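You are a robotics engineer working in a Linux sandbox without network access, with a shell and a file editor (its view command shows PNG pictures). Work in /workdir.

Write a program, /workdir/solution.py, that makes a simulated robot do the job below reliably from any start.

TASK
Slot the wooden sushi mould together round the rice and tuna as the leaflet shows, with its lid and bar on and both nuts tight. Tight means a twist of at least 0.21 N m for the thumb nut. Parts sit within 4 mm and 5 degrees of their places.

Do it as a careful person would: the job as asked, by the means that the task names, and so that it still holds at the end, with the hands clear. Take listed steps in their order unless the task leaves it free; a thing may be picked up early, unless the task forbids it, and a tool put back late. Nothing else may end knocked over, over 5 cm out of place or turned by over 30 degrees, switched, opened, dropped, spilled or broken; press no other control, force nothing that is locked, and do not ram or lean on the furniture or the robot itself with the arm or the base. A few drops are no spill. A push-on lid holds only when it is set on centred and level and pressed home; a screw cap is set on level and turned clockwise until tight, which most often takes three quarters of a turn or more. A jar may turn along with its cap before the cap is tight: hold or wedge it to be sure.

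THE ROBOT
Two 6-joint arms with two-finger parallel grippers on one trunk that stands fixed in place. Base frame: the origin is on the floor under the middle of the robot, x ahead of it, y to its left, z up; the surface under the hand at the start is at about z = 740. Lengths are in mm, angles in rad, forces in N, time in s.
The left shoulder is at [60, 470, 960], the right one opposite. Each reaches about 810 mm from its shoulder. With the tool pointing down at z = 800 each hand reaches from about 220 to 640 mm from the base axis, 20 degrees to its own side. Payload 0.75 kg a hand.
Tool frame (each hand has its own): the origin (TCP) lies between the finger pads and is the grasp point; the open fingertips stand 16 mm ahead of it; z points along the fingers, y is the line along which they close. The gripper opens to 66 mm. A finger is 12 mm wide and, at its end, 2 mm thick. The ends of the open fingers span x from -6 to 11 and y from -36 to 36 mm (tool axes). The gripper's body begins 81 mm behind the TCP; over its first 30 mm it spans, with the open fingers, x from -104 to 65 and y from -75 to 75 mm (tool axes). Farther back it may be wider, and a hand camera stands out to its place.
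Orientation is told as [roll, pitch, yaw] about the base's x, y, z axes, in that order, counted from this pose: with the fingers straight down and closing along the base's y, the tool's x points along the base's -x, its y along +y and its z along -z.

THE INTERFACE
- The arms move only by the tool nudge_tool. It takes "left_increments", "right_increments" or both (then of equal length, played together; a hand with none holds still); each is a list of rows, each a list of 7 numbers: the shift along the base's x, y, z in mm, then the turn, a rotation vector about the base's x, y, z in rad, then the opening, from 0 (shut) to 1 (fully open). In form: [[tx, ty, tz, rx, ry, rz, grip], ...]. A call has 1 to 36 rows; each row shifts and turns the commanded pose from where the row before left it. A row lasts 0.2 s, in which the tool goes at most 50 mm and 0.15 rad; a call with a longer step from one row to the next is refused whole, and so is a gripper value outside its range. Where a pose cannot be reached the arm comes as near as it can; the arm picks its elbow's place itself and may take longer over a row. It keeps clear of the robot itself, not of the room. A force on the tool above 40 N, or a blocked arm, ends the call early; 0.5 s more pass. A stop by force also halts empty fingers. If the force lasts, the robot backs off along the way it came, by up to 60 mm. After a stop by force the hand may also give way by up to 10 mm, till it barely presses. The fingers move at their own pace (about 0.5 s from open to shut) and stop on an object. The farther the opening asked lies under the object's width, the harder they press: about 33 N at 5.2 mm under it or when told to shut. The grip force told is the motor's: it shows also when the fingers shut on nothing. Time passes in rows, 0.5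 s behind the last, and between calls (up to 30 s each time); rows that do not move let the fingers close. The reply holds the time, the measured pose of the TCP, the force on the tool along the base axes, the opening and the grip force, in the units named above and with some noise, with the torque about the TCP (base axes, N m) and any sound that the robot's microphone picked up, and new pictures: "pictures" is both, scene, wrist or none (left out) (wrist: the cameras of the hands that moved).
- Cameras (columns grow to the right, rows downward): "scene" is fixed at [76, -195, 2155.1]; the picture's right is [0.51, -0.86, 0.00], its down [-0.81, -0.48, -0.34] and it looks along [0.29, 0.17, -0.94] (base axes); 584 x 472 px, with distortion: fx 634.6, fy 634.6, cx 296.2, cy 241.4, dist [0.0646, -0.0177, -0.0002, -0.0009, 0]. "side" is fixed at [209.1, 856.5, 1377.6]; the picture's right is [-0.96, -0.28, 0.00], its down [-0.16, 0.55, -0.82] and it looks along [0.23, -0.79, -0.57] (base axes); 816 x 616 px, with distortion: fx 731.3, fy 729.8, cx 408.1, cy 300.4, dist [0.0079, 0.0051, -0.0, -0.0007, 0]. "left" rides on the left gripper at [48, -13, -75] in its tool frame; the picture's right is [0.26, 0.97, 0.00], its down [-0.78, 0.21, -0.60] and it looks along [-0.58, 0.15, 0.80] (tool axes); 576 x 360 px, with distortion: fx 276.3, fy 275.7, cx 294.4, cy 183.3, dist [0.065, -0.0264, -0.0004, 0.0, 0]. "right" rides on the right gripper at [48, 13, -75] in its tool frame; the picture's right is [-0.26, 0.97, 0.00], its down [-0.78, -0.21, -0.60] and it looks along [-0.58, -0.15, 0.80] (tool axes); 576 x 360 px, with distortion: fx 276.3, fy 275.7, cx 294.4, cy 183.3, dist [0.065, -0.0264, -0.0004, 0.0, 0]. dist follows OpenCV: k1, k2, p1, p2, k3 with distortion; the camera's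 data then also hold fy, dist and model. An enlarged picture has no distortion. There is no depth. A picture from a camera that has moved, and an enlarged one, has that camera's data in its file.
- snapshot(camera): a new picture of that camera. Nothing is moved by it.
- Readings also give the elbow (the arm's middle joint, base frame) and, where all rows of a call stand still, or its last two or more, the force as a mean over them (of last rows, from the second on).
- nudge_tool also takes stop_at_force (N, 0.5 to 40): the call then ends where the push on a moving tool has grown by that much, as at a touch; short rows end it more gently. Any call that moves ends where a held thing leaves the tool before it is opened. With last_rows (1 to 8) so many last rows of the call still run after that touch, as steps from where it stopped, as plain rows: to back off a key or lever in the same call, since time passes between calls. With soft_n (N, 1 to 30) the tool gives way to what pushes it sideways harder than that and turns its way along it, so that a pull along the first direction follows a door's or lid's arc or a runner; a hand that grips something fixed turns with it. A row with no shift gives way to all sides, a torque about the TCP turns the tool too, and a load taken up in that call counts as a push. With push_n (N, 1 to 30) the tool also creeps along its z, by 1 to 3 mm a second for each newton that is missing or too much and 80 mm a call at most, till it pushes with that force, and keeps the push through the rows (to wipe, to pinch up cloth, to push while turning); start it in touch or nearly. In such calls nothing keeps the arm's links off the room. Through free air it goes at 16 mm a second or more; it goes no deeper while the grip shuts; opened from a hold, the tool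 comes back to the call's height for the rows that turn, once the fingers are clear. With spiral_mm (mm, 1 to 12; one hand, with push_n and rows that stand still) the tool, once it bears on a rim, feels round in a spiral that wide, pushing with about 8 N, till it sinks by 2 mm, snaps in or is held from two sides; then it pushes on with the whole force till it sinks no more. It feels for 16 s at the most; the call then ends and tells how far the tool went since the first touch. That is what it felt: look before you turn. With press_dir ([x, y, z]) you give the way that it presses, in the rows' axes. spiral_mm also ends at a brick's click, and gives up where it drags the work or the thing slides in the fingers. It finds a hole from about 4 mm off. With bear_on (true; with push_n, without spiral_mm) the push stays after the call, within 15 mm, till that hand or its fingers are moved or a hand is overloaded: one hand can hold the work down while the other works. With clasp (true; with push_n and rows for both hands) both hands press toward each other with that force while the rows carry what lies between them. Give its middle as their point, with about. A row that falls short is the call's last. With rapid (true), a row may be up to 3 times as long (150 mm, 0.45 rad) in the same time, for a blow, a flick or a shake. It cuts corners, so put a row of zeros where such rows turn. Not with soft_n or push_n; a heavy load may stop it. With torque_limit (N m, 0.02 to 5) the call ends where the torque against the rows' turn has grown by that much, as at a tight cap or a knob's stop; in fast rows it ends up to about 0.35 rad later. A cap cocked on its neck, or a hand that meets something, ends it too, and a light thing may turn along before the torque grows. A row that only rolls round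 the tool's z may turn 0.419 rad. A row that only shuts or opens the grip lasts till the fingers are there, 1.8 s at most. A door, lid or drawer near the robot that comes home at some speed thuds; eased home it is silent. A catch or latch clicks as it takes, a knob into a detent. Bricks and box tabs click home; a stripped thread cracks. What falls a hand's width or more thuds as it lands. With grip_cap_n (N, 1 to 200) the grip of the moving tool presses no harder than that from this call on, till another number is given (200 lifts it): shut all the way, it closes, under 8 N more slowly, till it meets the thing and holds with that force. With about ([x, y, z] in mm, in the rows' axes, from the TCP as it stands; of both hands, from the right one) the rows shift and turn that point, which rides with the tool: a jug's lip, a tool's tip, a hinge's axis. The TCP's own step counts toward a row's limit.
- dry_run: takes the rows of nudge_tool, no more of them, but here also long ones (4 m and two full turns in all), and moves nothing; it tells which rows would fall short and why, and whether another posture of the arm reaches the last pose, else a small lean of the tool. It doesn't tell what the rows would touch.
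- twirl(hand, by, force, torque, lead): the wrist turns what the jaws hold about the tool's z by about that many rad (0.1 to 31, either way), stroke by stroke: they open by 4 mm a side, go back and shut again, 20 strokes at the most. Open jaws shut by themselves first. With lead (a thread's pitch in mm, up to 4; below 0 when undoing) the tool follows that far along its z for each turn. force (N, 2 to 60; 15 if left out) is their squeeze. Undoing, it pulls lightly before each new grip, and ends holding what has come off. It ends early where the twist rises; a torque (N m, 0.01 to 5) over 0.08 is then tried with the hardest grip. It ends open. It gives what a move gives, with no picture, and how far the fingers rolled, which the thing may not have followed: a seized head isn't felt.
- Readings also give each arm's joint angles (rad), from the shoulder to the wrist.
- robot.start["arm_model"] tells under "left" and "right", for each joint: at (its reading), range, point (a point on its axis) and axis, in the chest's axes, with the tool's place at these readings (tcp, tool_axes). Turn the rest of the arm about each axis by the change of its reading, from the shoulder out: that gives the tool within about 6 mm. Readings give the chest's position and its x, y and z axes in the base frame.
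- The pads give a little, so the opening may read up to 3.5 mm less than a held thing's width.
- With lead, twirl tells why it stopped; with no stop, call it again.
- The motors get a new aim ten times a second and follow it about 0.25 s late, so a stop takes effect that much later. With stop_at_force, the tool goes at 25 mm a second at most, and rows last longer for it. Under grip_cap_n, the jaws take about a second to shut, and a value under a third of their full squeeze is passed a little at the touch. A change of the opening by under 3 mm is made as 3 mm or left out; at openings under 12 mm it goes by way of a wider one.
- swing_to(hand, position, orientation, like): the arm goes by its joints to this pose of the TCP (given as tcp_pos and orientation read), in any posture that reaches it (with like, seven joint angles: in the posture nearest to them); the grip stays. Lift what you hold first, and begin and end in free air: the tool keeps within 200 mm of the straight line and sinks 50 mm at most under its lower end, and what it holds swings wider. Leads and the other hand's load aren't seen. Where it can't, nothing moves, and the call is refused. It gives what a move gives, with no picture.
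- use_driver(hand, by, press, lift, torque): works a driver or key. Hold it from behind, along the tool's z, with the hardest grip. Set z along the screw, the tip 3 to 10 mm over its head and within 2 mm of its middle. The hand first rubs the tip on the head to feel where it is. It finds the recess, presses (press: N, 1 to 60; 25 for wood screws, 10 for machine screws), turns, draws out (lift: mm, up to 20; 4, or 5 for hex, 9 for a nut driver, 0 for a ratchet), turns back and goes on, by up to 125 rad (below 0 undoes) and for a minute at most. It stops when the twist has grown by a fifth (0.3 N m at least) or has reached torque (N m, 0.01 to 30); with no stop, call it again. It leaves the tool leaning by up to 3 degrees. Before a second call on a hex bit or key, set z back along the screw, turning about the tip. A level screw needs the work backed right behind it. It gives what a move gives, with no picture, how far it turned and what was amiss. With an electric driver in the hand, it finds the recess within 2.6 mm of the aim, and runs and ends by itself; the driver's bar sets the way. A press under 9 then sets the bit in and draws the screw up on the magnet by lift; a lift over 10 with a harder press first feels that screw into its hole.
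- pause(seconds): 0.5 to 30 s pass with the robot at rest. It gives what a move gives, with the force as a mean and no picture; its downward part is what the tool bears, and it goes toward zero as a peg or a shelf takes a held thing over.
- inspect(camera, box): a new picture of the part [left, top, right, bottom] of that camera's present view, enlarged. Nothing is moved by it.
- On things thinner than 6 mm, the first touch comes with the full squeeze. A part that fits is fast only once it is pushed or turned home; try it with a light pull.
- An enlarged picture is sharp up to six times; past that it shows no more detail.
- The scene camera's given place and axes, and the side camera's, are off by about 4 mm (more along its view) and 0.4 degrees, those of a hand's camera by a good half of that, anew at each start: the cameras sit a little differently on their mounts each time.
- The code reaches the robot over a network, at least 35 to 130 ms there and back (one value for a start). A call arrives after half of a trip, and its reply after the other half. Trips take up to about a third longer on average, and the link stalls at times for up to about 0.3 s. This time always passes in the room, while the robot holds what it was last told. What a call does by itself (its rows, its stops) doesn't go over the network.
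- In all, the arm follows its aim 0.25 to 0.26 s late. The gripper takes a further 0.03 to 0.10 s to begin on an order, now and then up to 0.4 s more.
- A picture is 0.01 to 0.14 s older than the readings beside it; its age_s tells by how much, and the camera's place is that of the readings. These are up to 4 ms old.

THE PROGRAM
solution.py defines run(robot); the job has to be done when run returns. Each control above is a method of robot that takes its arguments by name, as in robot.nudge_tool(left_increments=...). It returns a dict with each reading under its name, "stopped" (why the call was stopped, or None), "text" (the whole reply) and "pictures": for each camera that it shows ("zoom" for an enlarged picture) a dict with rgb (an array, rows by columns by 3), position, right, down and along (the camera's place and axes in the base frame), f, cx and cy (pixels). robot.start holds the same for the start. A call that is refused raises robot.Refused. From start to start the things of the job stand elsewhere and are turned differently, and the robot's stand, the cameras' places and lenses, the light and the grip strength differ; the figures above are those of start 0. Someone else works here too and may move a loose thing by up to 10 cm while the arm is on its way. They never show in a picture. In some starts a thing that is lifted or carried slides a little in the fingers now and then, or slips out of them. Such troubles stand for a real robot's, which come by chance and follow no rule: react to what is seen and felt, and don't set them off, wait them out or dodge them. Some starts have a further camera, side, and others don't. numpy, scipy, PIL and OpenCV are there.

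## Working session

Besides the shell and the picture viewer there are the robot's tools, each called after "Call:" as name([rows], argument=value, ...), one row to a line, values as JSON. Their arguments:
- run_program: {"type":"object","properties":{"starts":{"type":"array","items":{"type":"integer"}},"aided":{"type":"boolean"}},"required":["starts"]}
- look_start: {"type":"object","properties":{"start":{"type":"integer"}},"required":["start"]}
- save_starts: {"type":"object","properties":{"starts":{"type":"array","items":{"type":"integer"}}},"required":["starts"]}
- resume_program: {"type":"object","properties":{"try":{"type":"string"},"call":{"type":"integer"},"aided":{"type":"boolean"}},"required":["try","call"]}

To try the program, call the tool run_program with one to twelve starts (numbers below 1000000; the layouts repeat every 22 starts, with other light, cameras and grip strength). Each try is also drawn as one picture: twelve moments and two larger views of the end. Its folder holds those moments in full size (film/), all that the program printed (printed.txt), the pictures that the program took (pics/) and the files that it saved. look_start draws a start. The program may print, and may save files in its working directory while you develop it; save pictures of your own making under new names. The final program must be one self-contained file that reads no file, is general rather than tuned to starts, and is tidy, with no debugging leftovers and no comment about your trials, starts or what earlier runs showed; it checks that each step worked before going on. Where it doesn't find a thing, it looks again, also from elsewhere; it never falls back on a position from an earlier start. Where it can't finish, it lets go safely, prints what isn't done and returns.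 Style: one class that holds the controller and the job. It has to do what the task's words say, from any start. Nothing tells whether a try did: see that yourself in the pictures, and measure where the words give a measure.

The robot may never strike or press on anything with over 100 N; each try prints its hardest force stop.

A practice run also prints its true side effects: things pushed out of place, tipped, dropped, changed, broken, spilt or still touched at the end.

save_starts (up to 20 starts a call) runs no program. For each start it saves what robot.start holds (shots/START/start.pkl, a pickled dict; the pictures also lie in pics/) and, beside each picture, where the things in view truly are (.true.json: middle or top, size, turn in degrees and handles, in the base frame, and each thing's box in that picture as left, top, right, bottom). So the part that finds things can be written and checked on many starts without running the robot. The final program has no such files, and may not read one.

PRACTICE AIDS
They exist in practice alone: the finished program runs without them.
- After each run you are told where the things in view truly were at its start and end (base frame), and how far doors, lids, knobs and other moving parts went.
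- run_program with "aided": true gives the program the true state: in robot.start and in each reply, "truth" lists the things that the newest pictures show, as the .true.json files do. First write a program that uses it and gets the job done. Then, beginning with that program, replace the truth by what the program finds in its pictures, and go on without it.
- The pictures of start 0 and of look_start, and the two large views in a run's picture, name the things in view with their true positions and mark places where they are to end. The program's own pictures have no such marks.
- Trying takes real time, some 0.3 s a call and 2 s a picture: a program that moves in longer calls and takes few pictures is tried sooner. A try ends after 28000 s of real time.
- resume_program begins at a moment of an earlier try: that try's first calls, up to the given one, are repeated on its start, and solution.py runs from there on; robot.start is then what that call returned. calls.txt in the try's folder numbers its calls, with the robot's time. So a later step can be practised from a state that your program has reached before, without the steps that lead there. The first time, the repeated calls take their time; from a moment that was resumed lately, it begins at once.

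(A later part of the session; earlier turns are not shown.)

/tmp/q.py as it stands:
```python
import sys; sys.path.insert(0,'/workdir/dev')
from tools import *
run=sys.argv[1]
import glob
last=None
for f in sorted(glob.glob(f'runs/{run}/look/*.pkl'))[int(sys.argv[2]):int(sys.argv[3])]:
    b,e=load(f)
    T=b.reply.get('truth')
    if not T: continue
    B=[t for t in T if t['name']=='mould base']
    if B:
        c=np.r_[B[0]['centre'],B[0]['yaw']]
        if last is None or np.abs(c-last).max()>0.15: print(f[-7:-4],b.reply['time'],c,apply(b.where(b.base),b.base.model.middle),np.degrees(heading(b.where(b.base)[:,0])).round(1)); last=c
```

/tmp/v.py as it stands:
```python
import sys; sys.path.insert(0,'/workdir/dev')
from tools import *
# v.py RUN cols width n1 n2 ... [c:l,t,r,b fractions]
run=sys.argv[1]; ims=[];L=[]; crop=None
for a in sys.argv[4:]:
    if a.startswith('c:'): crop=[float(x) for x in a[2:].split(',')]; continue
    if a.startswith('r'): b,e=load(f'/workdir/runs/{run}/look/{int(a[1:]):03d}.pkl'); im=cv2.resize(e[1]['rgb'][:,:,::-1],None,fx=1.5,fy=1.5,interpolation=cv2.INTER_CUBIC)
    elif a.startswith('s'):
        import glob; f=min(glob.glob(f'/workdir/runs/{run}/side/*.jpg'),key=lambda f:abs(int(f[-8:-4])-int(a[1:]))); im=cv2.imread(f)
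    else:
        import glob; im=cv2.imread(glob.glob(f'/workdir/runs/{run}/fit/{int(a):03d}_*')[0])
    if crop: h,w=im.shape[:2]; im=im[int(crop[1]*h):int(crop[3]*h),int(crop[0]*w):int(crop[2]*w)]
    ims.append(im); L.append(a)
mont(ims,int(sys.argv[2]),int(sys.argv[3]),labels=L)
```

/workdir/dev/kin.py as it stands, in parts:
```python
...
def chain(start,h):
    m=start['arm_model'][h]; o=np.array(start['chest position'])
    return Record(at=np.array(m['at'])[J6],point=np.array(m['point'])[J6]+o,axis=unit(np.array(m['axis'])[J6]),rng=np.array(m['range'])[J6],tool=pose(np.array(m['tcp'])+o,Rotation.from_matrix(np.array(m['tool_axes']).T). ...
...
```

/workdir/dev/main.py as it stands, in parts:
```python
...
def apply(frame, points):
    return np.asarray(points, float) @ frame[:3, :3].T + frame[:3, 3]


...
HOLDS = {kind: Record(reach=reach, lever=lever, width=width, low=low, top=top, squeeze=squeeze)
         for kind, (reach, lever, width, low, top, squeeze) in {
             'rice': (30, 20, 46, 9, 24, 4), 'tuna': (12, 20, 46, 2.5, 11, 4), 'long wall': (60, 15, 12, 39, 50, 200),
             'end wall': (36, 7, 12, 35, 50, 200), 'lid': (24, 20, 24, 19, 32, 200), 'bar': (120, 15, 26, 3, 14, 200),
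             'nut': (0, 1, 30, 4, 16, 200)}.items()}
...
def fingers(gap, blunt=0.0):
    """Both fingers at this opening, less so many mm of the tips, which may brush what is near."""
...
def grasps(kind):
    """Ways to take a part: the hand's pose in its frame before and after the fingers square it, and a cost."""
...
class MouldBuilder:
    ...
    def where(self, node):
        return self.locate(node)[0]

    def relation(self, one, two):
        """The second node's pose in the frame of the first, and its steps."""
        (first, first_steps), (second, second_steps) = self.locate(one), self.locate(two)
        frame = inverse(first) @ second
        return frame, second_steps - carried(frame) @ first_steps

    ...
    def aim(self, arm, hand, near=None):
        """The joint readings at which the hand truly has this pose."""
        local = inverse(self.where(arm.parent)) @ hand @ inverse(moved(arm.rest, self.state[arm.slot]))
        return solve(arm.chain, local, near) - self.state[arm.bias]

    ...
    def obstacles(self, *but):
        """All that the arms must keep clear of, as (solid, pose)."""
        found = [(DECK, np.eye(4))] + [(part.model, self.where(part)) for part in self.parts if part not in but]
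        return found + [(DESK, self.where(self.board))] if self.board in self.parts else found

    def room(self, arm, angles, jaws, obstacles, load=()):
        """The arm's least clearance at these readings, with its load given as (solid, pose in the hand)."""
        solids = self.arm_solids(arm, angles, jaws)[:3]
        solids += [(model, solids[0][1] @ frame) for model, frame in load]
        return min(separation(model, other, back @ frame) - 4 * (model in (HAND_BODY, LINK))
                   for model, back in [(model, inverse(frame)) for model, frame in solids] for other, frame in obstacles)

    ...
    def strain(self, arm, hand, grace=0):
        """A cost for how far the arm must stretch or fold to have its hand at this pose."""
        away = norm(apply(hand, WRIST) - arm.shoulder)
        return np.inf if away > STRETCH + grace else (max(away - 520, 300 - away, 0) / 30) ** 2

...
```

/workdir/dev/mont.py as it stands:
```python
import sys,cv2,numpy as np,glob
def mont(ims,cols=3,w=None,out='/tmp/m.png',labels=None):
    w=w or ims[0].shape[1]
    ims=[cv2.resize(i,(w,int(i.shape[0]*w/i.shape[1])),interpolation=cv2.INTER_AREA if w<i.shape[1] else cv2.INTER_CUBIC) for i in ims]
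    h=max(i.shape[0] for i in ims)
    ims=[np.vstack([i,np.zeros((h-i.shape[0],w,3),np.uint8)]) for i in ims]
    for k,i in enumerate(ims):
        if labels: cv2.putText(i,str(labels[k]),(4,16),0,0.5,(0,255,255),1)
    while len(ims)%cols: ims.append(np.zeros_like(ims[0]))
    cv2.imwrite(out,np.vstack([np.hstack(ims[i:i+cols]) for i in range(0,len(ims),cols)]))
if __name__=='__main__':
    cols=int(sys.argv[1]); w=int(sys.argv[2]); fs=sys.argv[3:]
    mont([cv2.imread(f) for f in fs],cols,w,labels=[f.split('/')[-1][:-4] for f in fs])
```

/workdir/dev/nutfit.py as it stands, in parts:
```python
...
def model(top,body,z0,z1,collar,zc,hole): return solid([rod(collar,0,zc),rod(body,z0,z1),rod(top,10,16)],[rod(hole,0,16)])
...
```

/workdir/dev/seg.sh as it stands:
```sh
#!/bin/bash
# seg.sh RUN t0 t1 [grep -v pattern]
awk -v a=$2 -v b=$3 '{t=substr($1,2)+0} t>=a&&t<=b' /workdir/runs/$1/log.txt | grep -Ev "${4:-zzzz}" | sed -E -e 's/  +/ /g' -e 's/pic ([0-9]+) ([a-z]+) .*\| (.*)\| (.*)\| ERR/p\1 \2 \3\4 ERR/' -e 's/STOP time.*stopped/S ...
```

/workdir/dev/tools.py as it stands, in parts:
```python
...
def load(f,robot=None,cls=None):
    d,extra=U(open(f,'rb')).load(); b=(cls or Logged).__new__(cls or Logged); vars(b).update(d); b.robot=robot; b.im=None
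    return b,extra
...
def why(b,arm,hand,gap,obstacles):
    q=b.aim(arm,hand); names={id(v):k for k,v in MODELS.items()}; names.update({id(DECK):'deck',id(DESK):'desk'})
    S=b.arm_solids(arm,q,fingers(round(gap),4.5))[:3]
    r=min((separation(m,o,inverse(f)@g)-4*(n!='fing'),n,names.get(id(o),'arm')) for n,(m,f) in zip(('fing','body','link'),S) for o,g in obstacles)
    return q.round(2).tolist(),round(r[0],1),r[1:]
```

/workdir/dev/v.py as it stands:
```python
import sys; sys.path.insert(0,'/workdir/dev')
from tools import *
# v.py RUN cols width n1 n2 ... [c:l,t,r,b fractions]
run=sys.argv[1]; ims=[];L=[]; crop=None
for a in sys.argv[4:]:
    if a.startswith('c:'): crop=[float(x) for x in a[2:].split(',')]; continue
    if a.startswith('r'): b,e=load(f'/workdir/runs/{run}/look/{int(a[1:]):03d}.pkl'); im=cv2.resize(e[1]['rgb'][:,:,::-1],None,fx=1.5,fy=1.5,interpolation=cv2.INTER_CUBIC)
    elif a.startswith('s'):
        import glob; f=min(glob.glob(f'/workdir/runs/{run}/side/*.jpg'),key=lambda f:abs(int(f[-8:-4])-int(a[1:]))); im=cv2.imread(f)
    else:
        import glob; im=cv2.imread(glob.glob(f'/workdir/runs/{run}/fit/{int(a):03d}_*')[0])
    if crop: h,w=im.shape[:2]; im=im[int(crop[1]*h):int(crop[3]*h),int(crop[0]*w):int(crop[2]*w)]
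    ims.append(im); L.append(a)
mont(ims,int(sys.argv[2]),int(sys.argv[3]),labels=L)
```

Call:
run_program(starts=[1,2,3,4,5,6,7,8,9,10,17,21], aided=true)

```text
start 1: the program ran to its end; ended at 1479 s after 763 calls; force stops 0; side effects: none; picture: runs/028_start1/film.png
truly, at the start (base frame, mm): mould base middle [364.0, 71.0, 815.0], turned 163.0 degrees; rice bar middle [375.0, 299.0, 761.0], turned -108.0 degrees; tuna slice middle [492.0, 354.0, 754.0], turned -90.0 degrees; tuna slice middle [492.0, 246.0, 754.0], turned -90.0 degrees; long wall middle [392.0, -260.0, 774.0], turned -90.0 degrees; long wall middle [447.0, -260.0, 774.0], turned -90.0 degrees; end wall middle [507.0, -215.0, 774.0], turned -90.0 degrees; end wall middle [562.0, -215.0, 774.0], turned -90.0 degrees; mould lid middle [609.0, 384.0, 765.0], turned -5.0 degrees; clamp bar middle [580.0, 92.0, 756.0], turned 91.0 degrees; thumb nut middle [517.0, -361.0, 757.0], turned 88.0 degrees; thumb nut middle [605.0, -390.0, 753.0], turned 39.0 degrees; black cutting board middle [507.0, 20.0, 748.0], turned -90.0 degrees
truly, at the end (base frame, mm): mould base middle [280.0, -18.0, 806.0], turned 91.0 degrees; rice bar middle [281.0, -17.0, 780.0], turned 90.0 degrees; tuna slice middle [282.0, -59.0, 797.0], turned 91.0 degrees; tuna slice middle [281.0, 17.0, 797.0], turned -89.0 degrees; long wall middle [249.0, -19.0, 785.0], turned -89.0 degrees; long wall middle [311.0, -18.0, 785.0], turned 91.0 degrees; end wall middle [281.0, -104.0, 785.0], turned 0.0 degrees; end wall middle [279.0, 68.0, 785.0], turned -179.0 degrees; mould lid middle [280.0, -18.0, 819.0], turned -89.0 degrees; clamp bar middle [280.0, -18.0, 843.0], turned 90.0 degrees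; thumb nut middle [281.0, -144.0, 858.0], turned 177.0 degrees; thumb nut middle [278.0, 108.0, 858.0], turned 131.0 degrees
The mould is together and both nuts are tight.

start 2: the program ran to its end; ended at 1062 s after 626 calls; force stops 0; side effects: none; picture: runs/028_start2/film.png
truly, at the start (base frame, mm): mould base middle [348.0, -79.0, 815.0], turned 1.0 degrees; rice bar middle [276.0, 329.0, 752.0], turned -138.0 degrees; tuna slice middle [513.0, 435.0, 749.0], turned 0.0 degrees; tuna slice middle [499.0, 289.0, 754.0], turned -56.0 degrees; long wall middle [387.0, -269.0, 774.0], turned -90.0 degrees; long wall middle [442.0, -269.0, 774.0], turned -90.0 degrees; end wall middle [502.0, -224.0, 774.0], turned -90.0 degrees; end wall middle [557.0, -224.0, 774.0], turned -90.0 degrees; mould lid middle [646.0, 331.0, 765.0], turned -14.0 degrees; clamp bar middle [562.0, 11.0, 756.0], turned -90.0 degrees; thumb nut middle [334.0, -193.0, 754.0], turned -83.0 degrees; thumb nut middle [509.0, -377.0, 757.0], turned 58.0 degrees; black cutting board middle [502.0, 11.0, 748.0], turned -90.0 degrees
truly, at the end (base frame, mm): mould base middle [267.0, -22.0, 806.0], turned 91.0 degrees; rice bar middle [267.0, -23.0, 780.0], turned -89.0 degrees; tuna slice middle [269.0, -60.0, 797.0], turned -89.0 degrees; tuna slice middle [267.0, 16.0, 797.0], turned -89.0 degrees; long wall middle [236.0, -22.0, 785.0], turned -89.0 degrees; long wall middle [298.0, -21.0, 785.0], turned -89.0 degrees; end wall middle [269.0, -107.0, 785.0], turned 1.0 degrees; end wall middle [266.0, 65.0, 785.0], turned -179.0 degrees; mould lid middle [266.0, -21.0, 819.0], turned -89.0 degrees; clamp bar middle [267.0, -22.0, 843.0], turned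 -89.0 degrees; thumb nut middle [334.0, -193.0, 754.0], turned -83.0 degrees; thumb nut middle [509.0, -376.0, 757.0], turned 58.0 degrees
Setback: the tuna has slipped from the fingers.
Setback: no hand can take the nut.
Setback: no hand can take the nut.
Setback: no hand can take the nut.
Setback: no hand can take the nut.
Setback: no hand can take the nut.
Not done: nut, nut.

start 3: the program ran to its end; ended at 1178 s after 715 calls; force stops 0; side effects: none; picture: runs/028_start3/film.png
truly, at the start (base frame, mm): mould base middle [349.0, 108.0, 814.0], turned -139.0 degrees; rice bar middle [344.0, 448.0, 759.0], turned 60.0 degrees; tuna slice middle [423.0, 313.0, 754.0], turned 99.0 degrees; tuna slice middle [492.0, 346.0, 754.0], turned -90.0 degrees; long wall middle [392.0, -160.0, 774.0], turned -90.0 degrees; long wall middle [447.0, -160.0, 774.0], turned -90.0 degrees; end wall middle [507.0, -115.0, 774.0], turned -90.0 degrees; end wall middle [562.0, -115.0, 774.0], turned -90.0 degrees; mould lid middle [590.0, 466.0, 765.0], turned -108.0 degrees; clamp bar middle [567.0, 120.0, 756.0], turned -90.0 degrees; thumb nut middle [535.0, -216.0, 757.0], turned 58.0 degrees; thumb nut middle [640.0, -315.0, 748.0], turned 12.0 degrees; black cutting board middle [507.0, 120.0, 748.0], turned -90.0 degrees
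truly, at the end (base frame, mm): mould base middle [266.0, -26.0, 806.0], turned -101.0 degrees; rice bar middle [267.0, -25.0, 780.0], turned 79.0 degrees; tuna slice middle [276.0, 13.0, 797.0], turned 79.0 degrees; tuna slice middle [261.0, -62.0, 797.0], turned -101.0 degrees; long wall middle [235.0, -20.0, 785.0], turned 79.0 degrees; long wall middle [297.0, -32.0, 785.0], turned -101.0 degrees; end wall middle [249.0, -111.0, 785.0], turned -11.0 degrees; end wall middle [283.0, 58.0, 785.0], turned 169.0 degrees; mould lid middle [266.0, -26.0, 819.0], turned 79.0 degrees; clamp bar middle [279.0, -28.0, 844.0], turned -95.0 degrees; thumb nut middle [535.0, -216.0, 757.0], turned 58.0 degrees; thumb nut middle [640.0, -315.0, 748.0], turned 12.0 degrees
Setback: the long wall has slipped from the fingers.
Setback: the bar has slipped from the fingers.
Setback: the base is not to be found.
Setback: the base is not to be found.
Setback: the base is not to be found.
Setback: the base is not to be found.
Not done: bar, nut, nut.

start 4: the program ran to its end; ended at 1517 s after 829 calls; force stops 0; side effects: none; picture: runs/028_start4/film.png
truly, at the start (base frame, mm): mould base middle [350.0, 119.0, 815.0], turned -137.0 degrees; rice bar middle [368.0, 423.0, 761.0], turned 48.0 degrees; tuna slice middle [494.0, 447.0, 754.0], turned -92.0 degrees; tuna slice middle [543.0, 345.0, 754.0], turned -131.0 degrees; long wall middle [371.0, -163.0, 774.0], turned -92.0 degrees; long wall middle [426.0, -165.0, 774.0], turned -92.0 degrees; end wall middle [487.0, -122.0, 774.0], turned -92.0 degrees; end wall middle [542.0, -124.0, 774.0], turned -92.0 degrees; mould lid middle [626.0, 440.0, 765.0], turned -14.0 degrees; clamp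 bar middle [620.0, -73.0, 756.0], turned -84.0 degrees; thumb nut middle [613.0, -289.0, 757.0], turned -6.0 degrees; thumb nut middle [501.0, -216.0, 757.0], turned -129.0 degrees; black cutting board middle [496.0, 113.0, 748.0], turned -92.0 degrees
truly, at the end (base frame, mm): mould base middle [262.0, -11.0, 806.0], turned -91.0 degrees; rice bar middle [262.0, -9.0, 780.0], turned 89.0 degrees; tuna slice middle [262.0, -49.0, 797.0], turned -91.0 degrees; tuna slice middle [263.0, 27.0, 797.0], turned -91.0 degrees; long wall middle [231.0, -10.0, 786.0], turned -91.0 degrees; long wall middle [293.0, -11.0, 786.0], turned 89.0 degrees; end wall middle [261.0, -97.0, 787.0], turned -1.0 degrees; end wall middle [264.0, 75.0, 785.0], turned 179.0 degrees; mould lid middle [262.0, -11.0, 819.0], turned -91.0 degrees; clamp bar middle [262.0, -11.0, 843.0], turned -91.0 degrees; thumb nut middle [265.0, 115.0, 858.0], turned 72.0 degrees; thumb nut middle [260.0, -137.0, 858.0], turned -47.0 degrees
The mould is together and both nuts are tight.

start 5: the program ran to its end; ended at 1600 s after 836 calls; force stops 0; side effects: none; picture: runs/028_start5/film.png
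truly, at the start (base frame, mm): mould base middle [398.0, 27.0, 815.0], turned -93.0 degrees; rice bar middle [348.0, 354.0, 761.0], turned 137.0 degrees; tuna slice middle [488.0, 412.0, 754.0], turned -24.0 degrees; tuna slice middle [486.0, 235.0, 754.0], turned 29.0 degrees; long wall middle [372.0, -257.0, 774.0], turned -91.0 degrees; long wall middle [427.0, -258.0, 774.0], turned -91.0 degrees; end wall middle [488.0, -214.0, 774.0], turned -91.0 degrees; end wall middle [543.0, -215.0, 774.0], turned -91.0 degrees; mould lid middle [643.0, 298.0, 765.0], turned -21.0 degrees; clamp bar middle [552.0, 20.0, 756.0], turned -91.0 degrees; thumb nut middle [588.0, -249.0, 757.0], turned 87.0 degrees; thumb nut middle [511.0, -318.0, 757.0], turned 163.0 degrees; black cutting board middle [492.0, 21.0, 748.0], turned -91.0 degrees
truly, at the end (base frame, mm): mould base middle [263.0, -24.0, 806.0], turned -91.0 degrees; rice bar middle [263.0, -22.0, 780.0], turned -91.0 degrees; tuna slice middle [263.0, -63.0, 797.0], turned -91.0 degrees; tuna slice middle [264.0, 13.0, 797.0], turned 89.0 degrees; long wall middle [232.0, -23.0, 785.0], turned -91.0 degrees; long wall middle [294.0, -24.0, 785.0], turned -91.0 degrees; end wall middle [261.0, -109.0, 785.0], turned -1.0 degrees; end wall middle [264.0, 62.0, 785.0], turned 179.0 degrees; mould lid middle [262.0, -23.0, 819.0], turned -91.0 degrees; clamp bar middle [262.0, -24.0, 843.0], turned -91.0 degrees; thumb nut middle [265.0, 102.0, 858.0], turned 170.0 degrees; thumb nut middle [260.0, -149.0, 858.0], turned -110.0 degrees
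The mould is together and both nuts are tight.

start 6: the program ran to its end; ended at 384 s after 273 calls; force stops 0; side effects: none; picture: runs/028_start6/film.png
truly, at the start (base frame, mm): mould base middle [396.0, 139.0, 815.0], turned -154.0 degrees; rice bar middle [336.0, 437.0, 760.0], turned -6.0 degrees; tuna slice middle [659.0, 385.0, 752.0], turned -94.0 degrees; tuna slice middle [390.0, 308.0, 754.0], turned 16.0 degrees; long wall middle [398.0, -173.0, 774.0], turned -89.0 degrees; long wall middle [453.0, -172.0, 774.0], turned -89.0 degrees; end wall middle [512.0, -125.0, 774.0], turned -89.0 degrees; end wall middle [567.0, -124.0, 774.0], turned -89.0 degrees; mould lid middle [511.0, 473.0, 765.0], turned -121.0 degrees; clamp bar middle [631.0, 100.0, 756.0], turned 90.0 degrees; thumb nut middle [583.0, -249.0, 757.0], turned -109.0 degrees; thumb nut middle [658.0, -142.0, 757.0], turned 1.0 degrees; black cutting board middle [507.0, 109.0, 748.0], turned -89.0 degrees
truly, at the end (base frame, mm): mould base middle [285.0, -25.0, 806.0], turned -89.0 degrees; rice bar middle [285.0, -24.0, 780.0], turned 92.0 degrees; tuna slice middle [659.0, 385.0, 752.0], turned -93.0 degrees; tuna slice middle [284.0, 13.0, 798.0], turned -88.0 degrees; long wall middle [398.0, -173.0, 774.0], turned -89.0 degrees; long wall middle [453.0, -172.0, 774.0], turned -89.0 degrees; end wall middle [512.0, -126.0, 774.0], turned -89.0 degrees; end wall middle [567.0, -125.0, 774.0], turned -89.0 degrees; mould lid middle [510.0, 472.0, 765.0], turned -121.0 degrees; clamp bar middle [631.0, 100.0, 756.0], turned 90.0 degrees; thumb nut middle [583.0, -249.0, 757.0], turned -109.0 degrees; thumb nut middle [658.0, -143.0, 757.0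], turned 1.0 degrees
Setback: the base is not where it was.
Setback: no hand can take the tuna.
Setback: no hand can take the tuna.
Setback: no hand can take the tuna.
Setback: no hand can take the tuna.
Setback: no hand can take the tuna.
Not done: tuna, long wall, long wall, end wall, end wall, lid, bar, nut, nut.

start 7: the program ran to its end; ended at 1630 s after 845 calls; force stops 0; side effects: none; picture: runs/028_start7/film.png
truly, at the start (base frame, mm): mould base middle [452.0, 20.0, 815.0], turned -90.0 degrees; rice bar middle [362.0, 347.0, 761.0], turned -50.0 degrees; tuna slice middle [499.0, 392.0, 754.0], turned 162.0 degrees; tuna slice middle [460.0, 220.0, 754.0], turned 1.0 degrees; long wall middle [392.0, -260.0, 774.0], turned -90.0 degrees; long wall middle [447.0, -260.0, 774.0], turned -90.0 degrees; end wall middle [507.0, -215.0, 774.0], turned -90.0 degrees; end wall middle [562.0, -215.0, 774.0], turned -90.0 degrees; mould lid middle [608.0, 273.0, 765.0], turned -112.0 degrees; clamp bar middle [567.0, 20.0, 756.0], turned -90.0 degrees; thumb nut middle [578.0, -313.0, 757.0], turned -77.0 degrees; thumb nut middle [585.0, -423.0, 748.0], turned 110.0 degrees; black cutting board middle [507.0, 20.0, 748.0], turned -90.0 degrees
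truly, at the end (base frame, mm): mould base middle [272.0, -22.0, 806.0], turned -90.0 degrees; rice bar middle [272.0, -21.0, 780.0], turned -90.0 degrees; tuna slice middle [271.0, -62.0, 797.0], turned 90.0 degrees; tuna slice middle [271.0, 14.0, 797.0], turned 90.0 degrees; long wall middle [241.0, -22.0, 785.0], turned -90.0 degrees; long wall middle [303.0, -22.0, 785.0], turned 89.0 degrees; end wall middle [271.0, -108.0, 785.0], turned 0.0 degrees; end wall middle [272.0, 64.0, 785.0], turned 180.0 degrees; mould lid middle [271.0, -21.0, 819.0], turned 90.0 degrees; clamp bar middle [272.0, -22.0, 843.0], turned -90.0 degrees; thumb nut middle [271.0, -148.0, 858.0], turned 8.0 degrees; thumb nut middle [272.0, 104.0, 858.0], turned -166.0 degrees
Setback: the tuna has slipped from the fingers.
Setback: the long wall has slipped from the fingers.
The mould is together and both nuts are tight.

start 8: the program ran to its end; ended at 1568 s after 798 calls; force stops 0; side effects: none; picture: runs/028_start8/film.png
truly, at the start (base frame, mm): mould base middle [419.0, 37.0, 815.0], turned 105.0 degrees; rice bar middle [432.0, 462.0, 752.0], turned 169.0 degrees; tuna slice middle [570.0, 251.0, 754.0], turned 7.0 degrees; tuna slice middle [473.0, 293.0, 754.0], turned 86.0 degrees; long wall middle [392.0, -260.0, 774.0], turned -90.0 degrees; long wall middle [447.0, -260.0, 774.0], turned -90.0 degrees; end wall middle [507.0, -215.0, 774.0], turned -90.0 degrees; end wall middle [562.0, -215.0, 774.0], turned -90.0 degrees; mould lid middle [579.0, 374.0, 765.0], turned 89.0 degrees; clamp bar middle [567.0, 20.0, 756.0], turned -90.0 degrees; thumb nut middle [627.0, -291.0, 757.0], turned -18.0 degrees; thumb nut middle [519.0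, -418.0, 748.0], turned -67.0 degrees; black cutting board middle [507.0, 20.0, 748.0], turned -90.0 degrees
truly, at the end (base frame, mm): mould base middle [279.0, -16.0, 806.0], turned 91.0 degrees; rice bar middle [279.0, -16.0, 780.0], turned 91.0 degrees; tuna slice middle [281.0, -57.0, 797.0], turned -89.0 degrees; tuna slice middle [280.0, 19.0, 797.0], turned 91.0 degrees; long wall middle [248.0, -17.0, 786.0], turned -89.0 degrees; long wall middle [310.0, -15.0, 785.0], turned 91.0 degrees; end wall middle [280.0, -102.0, 785.0], turned 1.0 degrees; end wall middle [277.0, 70.0, 785.0], turned -179.0 degrees; mould lid middle [278.0, -16.0, 819.0], turned 91.0 degrees; clamp bar middle [279.0, -16.0, 843.0], turned -89.0 degrees; thumb nut middle [276.0, 110.0, 858.0], turned 69.0 degrees; thumb nut middle [281.0, -142.0, 858.0], turned 14.0 degrees
The mould is together and both nuts are tight.

start 9: the program ran to its end; ended at 1381 s after 744 calls; force stops 0; side effects: none; picture: runs/028_start9/film.png
truly, at the start (base frame, mm): mould base middle [452.0, 70.0, 815.0], turned -90.0 degrees; rice bar middle [366.0, 379.0, 761.0], turned 59.0 degrees; tuna slice middle [490.0, 353.0, 754.0], turned 1.0 degrees; tuna slice middle [345.0, 240.0, 752.0], turned -86.0 degrees; long wall middle [392.0, -210.0, 774.0], turned -90.0 degrees; long wall middle [447.0, -210.0, 774.0], turned -90.0 degrees; end wall middle [507.0, -165.0, 774.0], turned -90.0 degrees; end wall middle [562.0, -165.0, 774.0], turned -90.0 degrees; mould lid middle [556.0, 430.0, 765.0], turned 179.0 degrees; clamp bar middle [616.0, 100.0, 756.0], turned 106.0 degrees; thumb nut middle [501.0, -373.0, 748.0], turned -113.0 degrees; thumb nut middle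 [668.0, -202.0, 753.0], turned 56.0 degrees; black cutting board middle [507.0, 70.0, 748.0], turned -90.0 degrees
truly, at the end (base frame, mm): mould base middle [278.0, 5.0, 806.0], turned -91.0 degrees; rice bar middle [280.0, 6.0, 780.0], turned 89.0 degrees; tuna slice middle [279.0, -31.0, 797.0], turned 89.0 degrees; tuna slice middle [280.0, 46.0, 797.0], turned -91.0 degrees; long wall middle [247.0, 6.0, 785.0], turned 89.0 degrees; long wall middle [309.0, 5.0, 785.0], turned 89.0 degrees; end wall middle [276.0, -81.0, 785.0], turned -1.0 degrees; end wall middle [280.0, 92.0, 785.0], turned 179.0 degrees; mould lid middle [278.0, 5.0, 819.0], turned -91.0 degrees; clamp bar middle [278.0, 5.0, 843.0], turned 89.0 degrees; thumb nut middle [276.0, -121.0, 858.0], turned -26.0 degrees; thumb nut middle [667.0, -202.0, 752.0], turned 58.0 degrees
Setback: no hand can take the nut.
Setback: no hand can take the nut.
Setback: no hand can take the nut.
Setback: no hand can take the nut.
Setback: no hand can take the nut.
Not done: nut.

start 10: the program ran to its end; ended at 1536 s after 825 calls; force stops 0; side effects: none; picture: runs/028_start10/film.png
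truly, at the start (base frame, mm): mould base middle [359.0, 142.0, 815.0], turned -4.0 degrees; rice bar middle [478.0, 531.0, 759.0], turned -44.0 degrees; tuna slice middle [665.0, 392.0, 754.0], turned -55.0 degrees; tuna slice middle [346.0, 296.0, 753.0], turned -38.0 degrees; long wall middle [384.0, -164.0, 774.0], turned -91.0 degrees; long wall middle [439.0, -165.0, 774.0], turned -91.0 degrees; end wall middle [500.0, -122.0, 774.0], turned -91.0 degrees; end wall middle [555.0, -123.0, 774.0], turned -91.0 degrees; mould lid middle [585.0, 392.0, 765.0], turned -91.0 degrees; clamp bar middle [565.0, 112.0, 756.0], turned -91.0 degrees; thumb nut middle [605.0, -146.0, 757.0], turned 27.0 degrees; thumb nut middle [625.0, -199.0, 757.0], turned -157.0 degrees; black cutting board middle [505.0, 113.0, 748.0], turned -91.0 degrees; sushi mould leaflet middle [780.0, 120.0, 873.0], turned -90.0 degrees
truly, at the end (base frame, mm): mould base middle [273.0, -20.0, 806.0], turned 89.0 degrees; rice bar middle [274.0, -19.0, 780.0], turned 89.0 degrees; tuna slice middle [274.0, -61.0, 797.0], turned -91.0 degrees; tuna slice middle [275.0, 16.0, 797.0], turned -91.0 degrees; long wall middle [242.0, -19.0, 786.0], turned -91.0 degrees; long wall middle [304.0, -20.0, 786.0], turned -91.0 degrees; end wall middle [272.0, -106.0, 786.0], turned -1.0 degrees; end wall middle [275.0, 66.0, 785.0], turned 179.0 degrees; mould lid middle [272.0, -19.0, 819.0], turned -91.0 degrees; clamp bar middle [273.0, -20.0, 843.0], turned -90.0 degrees; thumb nut middle [272.0, -146.0, 858.0], turned 112.0 degrees; thumb nut middle [275.0, 106.0, 858.0], turned -73.0 degrees
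The mould is together and both nuts are tight.

start 17: the program ran to its end; ended at 728 s after 474 calls; force stops 0; side effects: none; picture: runs/028_start17/film.png
truly, at the start (base frame, mm): mould base middle [373.0, 47.0, 815.0], turned 6.0 degrees; rice bar middle [413.0, 457.0, 761.0], turned -21.0 degrees; tuna slice middle [542.0, 471.0, 754.0], turned 94.0 degrees; tuna slice middle [493.0, 322.0, 754.0], turned -90.0 degrees; long wall middle [391.0, -183.0, 774.0], turned -90.0 degrees; long wall middle [446.0, -184.0, 774.0], turned -90.0 degrees; end wall middle [506.0, -139.0, 774.0], turned -90.0 degrees; end wall middle [561.0, -139.0, 774.0], turned -90.0 degrees; mould lid middle [665.0, 476.0, 764.0], turned 88.0 degrees; clamp bar middle [567.0, 96.0, 756.0], turned -90.0 degrees; thumb nut middle [634.0, -285.0, 757.0], turned 158.0 degrees; thumb nut middle [656.0, -190.0, 757.0], turned 130.0 degrees; black cutting board middle [507.0, 96.0, 748.0], turned -90.0 degrees
truly, at the end (base frame, mm): mould base middle [276.0, -29.0, 806.0], turned 90.0 degrees; rice bar middle [277.0, -30.0, 780.0], turned -90.0 degrees; tuna slice middle [277.0, -68.0, 797.0], turned 90.0 degrees; tuna slice middle [276.0, 8.0, 797.0], turned -90.0 degrees; long wall middle [245.0, -29.0, 785.0], turned -90.0 degrees; long wall middle [307.0, -29.0, 785.0], turned -90.0 degrees; end wall middle [276.0, -115.0, 785.0], turned 0.0 degrees; end wall middle [276.0, 57.0, 785.0], turned -180.0 degrees; mould lid middle [665.0, 476.0, 763.0], turned 89.0 degrees; clamp bar middle [567.0, 96.0, 756.0], turned -90.0 degrees; thumb nut middle [634.0, -285.0, 757.0], turned 158.0 degrees; thumb nut middle [656.0, -190.0, 757.0], turned 130.0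 degrees
Setback: the tuna is not where it was.
Setback: no hand can take the lid.
Setback: no hand can take the lid.
Setback: no hand can take the lid.
Setback: no hand can take the lid.
Setback: no hand can take the lid.
Not done: lid, bar, nut, nut.

start 21: the program ran to its end; ended at 1695 s after 900 calls; force stops 0; side effects: none; picture: runs/028_start21/film.png
truly, at the start (base frame, mm): mould base middle [442.0, 17.0, 815.0], turned 176.0 degrees; rice bar middle [368.0, 348.0, 757.0], turned 111.0 degrees; tuna slice middle [488.0, 270.0, 754.0], turned 67.0 degrees; tuna slice middle [598.0, 312.0, 754.0], turned -178.0 degrees; long wall middle [445.0, -220.0, 774.0], turned -90.0 degrees; long wall middle [500.0, -219.0, 774.0], turned -90.0 degrees; end wall middle [559.0, -174.0, 774.0], turned -90.0 degrees; end wall middle [614.0, -174.0, 774.0], turned -90.0 degrees; mould lid middle [646.0, 447.0, 765.0], turned -125.0 degrees; clamp bar middle [618.0, 61.0, 756.0], turned -90.0 degrees; thumb nut middle [702.0, -297.0, 757.0], turned 130.0 degrees; thumb nut middle [584.0, -274.0, 757.0], turned 142.0 degrees; black cutting board middle [558.0, 61.0, 748.0], turned -90.0 degrees
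truly, at the end (base frame, mm): mould base middle [327.0, -25.0, 806.0], turned -91.0 degrees; rice bar middle [326.0, -24.0, 780.0], turned -91.0 degrees; tuna slice middle [327.0, 14.0, 797.0], turned -91.0 degrees; tuna slice middle [326.0, -64.0, 797.0], turned 90.0 degrees; long wall middle [296.0, -25.0, 785.0], turned -91.0 degrees; long wall middle [358.0, -25.0, 785.0], turned -91.0 degrees; end wall middle [326.0, -111.0, 785.0], turned -1.0 degrees; end wall middle [328.0, 61.0, 785.0], turned 180.0 degrees; mould lid middle [326.0, -25.0, 819.0], turned 89.0 degrees; clamp bar middle [327.0, -25.0, 843.0], turned -90.0 degrees; thumb nut middle [328.0, 101.0, 858.0], turned -144.0 degrees; thumb nut middle [325.0, -151.0, 858.0], turned -132.0 degrees
Setback: the tuna is not where it was.
The mould is together and both nuts are tight.
```

```bash
cd /workdir; cat > /tmp/q4.py <<'E'
import sys; sys.path.insert(0,'/workdir/dev')
from tools import *
import glob,os
for run,kind in (('028_start2','nut'),('028_start6','tuna'),('028_start9','nut'),('028_start17','lid')):
    f=sorted(glob.glob(f'/workdir/runs/{run}/state/setback*.pkl'))[-1]
    b,e=load(f); b.quiet=True
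    for p in b.kind(kind):
        if p.seat: continue
        F=b.where(p); print(run,kind,apply(F,p.model.middle),'z',F[:3,2].round(2).tolist(),'x',F[:3,0].round(2).tolist(),'on board',b.relation(b.board,p)[0][:3,3])
        res=[]
        for arm in b.arms:
            for g in grasps(kind):
                h=F@g.askew
                if b.strain(arm,h)<np.inf:
                    res.append((arm,g,h))
        print('  reachable',len(res))
        O=b.obstacles(p); out=[]
        for arm,g,h in res[::max(1,len(res)//150)]:
            q=b.aim(arm,h); least,most=arm.chain.limits.T
            ok=(np.minimum(q-least,most-q)>(0.2,0.05,0.3,0.3,0.2,0.25)).all() and q[4]>0.3
            W=HOLDS[kind].width
            out.append((ok,round(min(b.room(arm,q,fingers(gap,2.0),O) for gap in (W+16,W)),1),round(b.room(arm,q,fingers(W+16,4.5),O),1),arm.name,round(np.arccos(-g.square[2,2]),2),g.roll,h[:3,2].round(2).tolist(),why(b,arm,h,W+16,O)[1:]))
        out.sort(key=lambda o:(-o[0],-o[1]))
        for o in out[:3]: print('   ',o)
E
OMP_NUM_THREADS=1 python /tmp/q4.py 2>&1 | sed 's/np.float64//g; s/np.True_/True/g; s/np.False_/False/g'
```

```text
028_start2 nut [ 505.9 -381.7  758. ] z [-0.01, 0.0, 1.0] x [1.0, -0.01, 0.01] on board [389.4   7.5   8.6]
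  reachable 172
Traceback (most recent call last):
  File "/tmp/q4.py", line 23, in <module>
    out.sort(key=lambda o:(-o[0],-o[1]))
    ~~~~~~~~^^^^^^^^^^^^^^^^^^^^^^^^^^^^
  File "/tmp/q4.py", line 23, in <lambda>
    out.sort(key=lambda o:(-o[0],-o[1]))
                           ^^^^^
TypeError: The numpy boolean negative, the `-` operator, is not supported, use the `~` operator or the logical_not function instead.
```

```bash
cd /workdir && for s in 2 3 7; do echo == $s; grep -h "STOP\|SETBACK\|LOST\|SHOVE\|FOUND.*\(left\|right\)" runs/028_start$s/log.txt | grep -v "torque" | sed -e 's/the commanded.*one//' | cut -c1-220 | head -12; done; grep -h "SHOVE\|SETBACK" runs/028_start{6,17,21}/log.txt | head -20
```

```text
== 2
[322] STOP stopped in row 10 (left hand): the held thing left the tool;  [] [26.2, 65.7] [('tuna', array([390.3, 117. , 824.4]))]
[322] SETBACK the tuna has slipped from the fingers
[322] LOST tuna
[996] SETBACK no hand can take the nut
[1022] SETBACK no hand can take the nut
[1022] SETBACK no hand can take the nut
[1022] SETBACK no hand can take the nut
[1022] SETBACK no hand can take the nut
== 3
[318] STOP stopped in row 7 (right hand): the held thing left the tool;  [] [66.0, 0.0] [('long wall', array([ 390.3, -158.4,  782.5]))]
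[318] SETBACK the long wall has slipped from the fingers
[318] LOST long wall
[839] STOP stopped in row 7 (left hand): the held thing left the tool;  [] [0.0, 65.8] [('bar', array([277.2, -34.3, 885.9]))]
[839] SETBACK the bar has slipped from the fingers
[854] LOST base
[936] SETBACK the base is not to be found
[1016] SETBACK the base is not to be found
[1097] SETBACK the base is not to be found
[1178] SETBACK the base is not to be found
== 7
[231] STOP stopped in row 5 (left hand): the held thing left the tool;  [] [19.7, 65.8] [('tuna', array([458.1, 203.5, 860.3]))]
[231] SETBACK the tuna has slipped from the fingers
[231] LOST tuna
[375] STOP stopped in row 6 (right hand): the held thing left the tool;  [] [66.0, 0.0] [('long wall', array([ 399. , -260.1,  780.7]))]
[375] SETBACK the long wall has slipped from the fingers
[375] LOST long wall
[154] SETBACK the base is not where it was
[360] SETBACK no hand can take the tuna
[375] SETBACK no hand can take the tuna
[375] SETBACK no hand can take the tuna
[375] SETBACK no hand can take the tuna
[375] SETBACK no hand can take the tuna
[234] SETBACK the tuna is not where it was
[706] SETBACK no hand can take the lid
[723] SETBACK no hand can take the lid
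[723] SETBACK no hand can take the lid
[723] SETBACK no hand can take the lid
[723] SETBACK no hand can take the lid
[220] SETBACK the tuna is not where it was
```

```bash
cd /workdir && sed -i 's/-o\[0\],/-int(o[0]),/' /tmp/q4.py; OMP_NUM_THREADS=1 python /tmp/q4.py 2>&1 | sed 's/np.float64//g; s/np.True_/True/g; s/np.False_/False/g'
```

```text
028_start2 nut [ 505.9 -381.7  758. ] z [-0.01, 0.0, 1.0] x [1.0, -0.01, 0.01] on board [389.4   7.5   8.6]
  reachable 172
    (True, (5.7), (7.8), 'right', (0.3), 0, [-0.27, -0.11, -0.96], ((7.8), ('fing', 'board')))
    (True, (5.7), (7.6), 'right', (0.45), 0, [-0.39, -0.17, -0.9], ((7.6), ('fing', 'board')))
    (True, (5.7), (7.2), 'right', (0.6), 0, [-0.52, -0.21, -0.83], ((7.2), ('fing', 'board')))
028_start2 nut [ 331.2 -197.4  755.2] z [-0.99, -0.11, -0.0] x [-0.11, 0.99, -0.01] on board [ 204.9 -160.2   14.8]
  reachable 180
    (True, (-10.1), (-10.1), 'right', (0.75), 0, [0.7, 0.34, -0.63], ((-10.1), ('body', 'bar')))
    (True, (-12.5), (-12.5), 'right', (0.6), 0, [0.8, 0.31, -0.52], ((-12.5), ('body', 'deck')))
    (True, (-20.9), (-20.9), 'right', (0.75), 0, [0.73, 0.08, -0.68], ((-20.9), ('body', 'bar')))
028_start6 tuna [655.4 387.7 752.4] z [0.28, 0.01, 0.96] x [0.06, 1.0, -0.03] on board [-272.3  157.2    6.5]
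  reachable 0
028_start9 nut [ 664.9 -199.1  754.1] z [0.49, -0.06, 0.87] x [0.87, 0.01, -0.49] on board [271.2 157.1   6.6]
  reachable 0
028_start17 lid [652.5 475.4 765.6] z [-0.25, -0.03, -0.97] x [0.03, 1.0, -0.04] on board [-376.3  150.5   40.2]
  reachable 0
```

```bash
cd /workdir && bash dev/seg.sh 028_start3 800 860 "candid|trial" 190 | tail -42; python /tmp/q.py 028_start3 150 260
```

```text
[802] lower 13 [-1. -1. 0.6] [1.1 1.6 1.3] [-1.0, 0.8, -6.4]
[803] lower 9 [-1.2 -1.2 2.5] [1.4 1.8 3.9] [-0.7, -0.2, 3.1]
[808] lower 9 [-1.1 -1. 0.9] [1.2 1.4 1.5] [0.8, -0.7, -7.2]
[809] lower 4 [-1.6 -1.2 4.9] [1.7 1.9 6.8] [-0.3, 2.3, 10.4]
[814] lower 4 [-1.2 -1.1 2.9] [1.4 1.7 4.7] [-2.0, 3.9, -5.8]
[818] lower 4 [-1.8 -1.6 1.9] [2. 1.9 3.4] [-3.1, 8.0, 6.8]
[819] lower 0 [-1.9 -1.6 6.2] [2. 2.1 7.7] [-3.7, 9.3, 9.9]
[824] lower 0 [-1.4 -1.2 3.2] [1.5 1.9 4.3] [-0.7, 2.1, -3.9]
[828] lower 0 [-2.3 -1.4 1.9] [2.4 1.7 3.5] [-1.5, 6.2, 5.3]
[828] p200 left bar53/67 bar58/67  ERR[-12.4 -1.5 1.1] yaw -0.4 tilt 0.7/1
[828] p201 right bar66/131 bar66/131  ERR[-12.4 -0.6 0.9] yaw -0.3 tilt 0.6/1
[828] hold [np.True_, np.True_] 25.1 [ -5.6 0.1 -22. -55.2 0.5 -171.3]
[828] down [-1.6 12.4 1.9] [ 1.8 13.2 3.6]
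[836] SHIFTED left bar [-4.8 -0.1 -0.7 -0.2 9.3 0.8]
[836] p202 left bar11/67 bar72/67  ERR[-7.5 5.8 1.1] yaw -0.3 tilt 7.5/8
[836] p203 right bar73/124 bar73/124  ERR[-7.7 8.5 0.8] yaw -0.2 tilt 7.4/7
[836] hold [True, np.True_] 25.1 [ -3.9 -0.1 -24. -41.1 -0.5 -174.4]
[836] align 0 [11.2 9.9 19.1] [12.3 12.3 34. ]
[839] STOP stopped in row 7 (left hand): the held thing left the tool; the commanded pose is now the measured one [] [0.0, 65.8] [('bar', array([277.2, -34.3, 885.9]))]
[839] SETBACK the bar has slipped from the fingers
[839] MARK setback1 call 505
[843] travel left [ 70. 190. 1010.] room 26 rise 0
[848] travel right [ 70. -190. 1010.] room 26 rise 0
[854] p204 scene bas26/386 bas28/386  ERR[13. 9. -0.] yaw 11.1 tilt 0.0/0
[854] LOST base
[854] p205 scene nut67/106 nut66/106  ERR[-19.1 0.1 0.1] yaw -57.7 tilt 0.6/0
[854] p206 scene nut73/105 nut75/105  ERR[-18.5 0.5 0.1] yaw -11.6 tilt 0.1/0
[854] pic 207 scene boa78/291 nut72/26 nut56/26 |
[854] pic 208 scene bas22/575 |
[854] pic 209 scene bas13/456 |
[854] pic 210 scene bas14/589 |
[854] pic 211 scene boa78/291 nut72/26 nut54/26 |
[854] pic 212 scene bas23/575 |
[854] pic 213 scene bas13/456 |
[854] travel left [372.5 111.7 994.8] room 26 rise 0
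151 543.7 [274. -28. 806. -90.] [270.8 -22.9 805.5] 90.2
168 645.9 [274. -26. 806. -90.] [269.7 -25.8 805.5] 89.8
202 835.7 [279. -17. 806. -93.] [283.6 -23.8 805.6] 90.1
204 854.2 [ 266.  -26.  806. -101.] [283.5 -23.8 805.6] 90.1
```

```bash
cd /workdir && grep -n -A7 "candidates lid" runs/028_start17/log.txt | cut -c1-220 | head -30; bash dev/seg.sh 028_start6 118 156 "candid|trial|slide" 200 | tail -22
```

```text
19:[11]   candidates lid [(0.51, [652.0, 476.0], 1), (0.4, [646.0, 472.0], -1), (0.27, [220.0, 176.0], 1), (0.22, [218.0, 174.0], -1)]
20-[11]     pic 5 scene ric83/129 |
21-[11]   trial 0.5073714 1.0
22-[11]     pic 6 scene lid51/320 |
23-[11]   trial 0.40450168 1.0
24-[11]     pic 7 scene lid63/263 |
25-[11]   trial 0.27137697 1.0
26-[11] FOUND lid scene [644.8 471.  762.4] support 0.63
[131] travel left [429.8 198.5 986.3] room 26 rise 0
[140] travel right [ 430.7 -219.1 985.5] room 26 rise 0
[143] pic 34 scene boa73/165 bas52/760 lon73/165 lon78/108 end79/38 |
[143] pic 35 left boa53/30 bas26/602 lon76/44 lon62/50 | boa65/30 lon74/44 lon64/50 |
[143] pic 36 right boa59/44 bas41/640 ric79/21 lon69/113 lon56/73 | boa77/44 ric85/21 lon69/113 lon65/73 |
[143] ready? 18.01 [ 107.8 -212.7 -3. ] [ 3.7 -1.1 173.5]
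[143] route 0.9 [29. 30. 29. 29. 29. 29. 29. 29. 29. 29. 29. 29. 30. 30. 31. 31. 27.] [ 107.8 -212.7 454.5] [ 132.2 -227. 471.2]
[143] post left 0.0 0.0
[143] post right 0.0 0.0
[143] stage 17
[145] travel left [304.4 122.4 898. ] room 26 rise 0
[154] p37 left bas52/168 bas42/168  ERR[-0.4 0.8 -8.8] yaw -0.2 tilt 2.6/4
[154] LOST base
[154] SETBACK the base is not where it was
[154] pic 38 left boa67/119 ric81/51 lid69/33 tun74/54 |
[154] MARK setback0 call 92
```

```bash
cd /workdir && grep -A3 "candidates base" runs/028_start3/log.txt | cut -c1-200 | sed -n 5,12p; grep "pic 20[01] " runs/028_start3/log.txt | cut -c1-330; python dev/v.py 028_start3 3 520 200 201 204 207 208 r208
```

```text
--
[854]   candidates base [(0.23, [232.0, 44.0], 1), (0.17, [308.0, 20.0], 1), (0.15, [292.0, -90.0], 1)]
[854]     pic 207 scene boa78/291 nut72/26 nut56/26 |
[854]   trial 0.22825857 0.7
[854]     pic 208 scene bas22/575 |
--
[854]   candidates base [(0.23, [232.0, 44.0], 1), (0.17, [308.0, 20.0], 1), (0.15, [292.0, -90.0], 1)]
[854]     pic 211 scene boa78/291 nut72/26 nut54/26 |
[828]     pic 200 left boa71/76 bas42/32 lid35/37 lon49/40 nut55/25 | boa71/76 lon63/40 nut53/25 | bar53/67 | bar58/67 | ERR[-12.4  -1.5   1.1] yaw -0.4 tilt 0.7/1
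[828]     pic 201 right boa88/51 bas29/377 lid28/67 lon45/119 end37/83 end28/47 | boa89/51 lon45/119 | boa81/51 | bar66/131 | bar66/131 | bar66/131 | ERR[-12.4  -0.6   0.9] yaw -0.3 tilt 0.6/1
```

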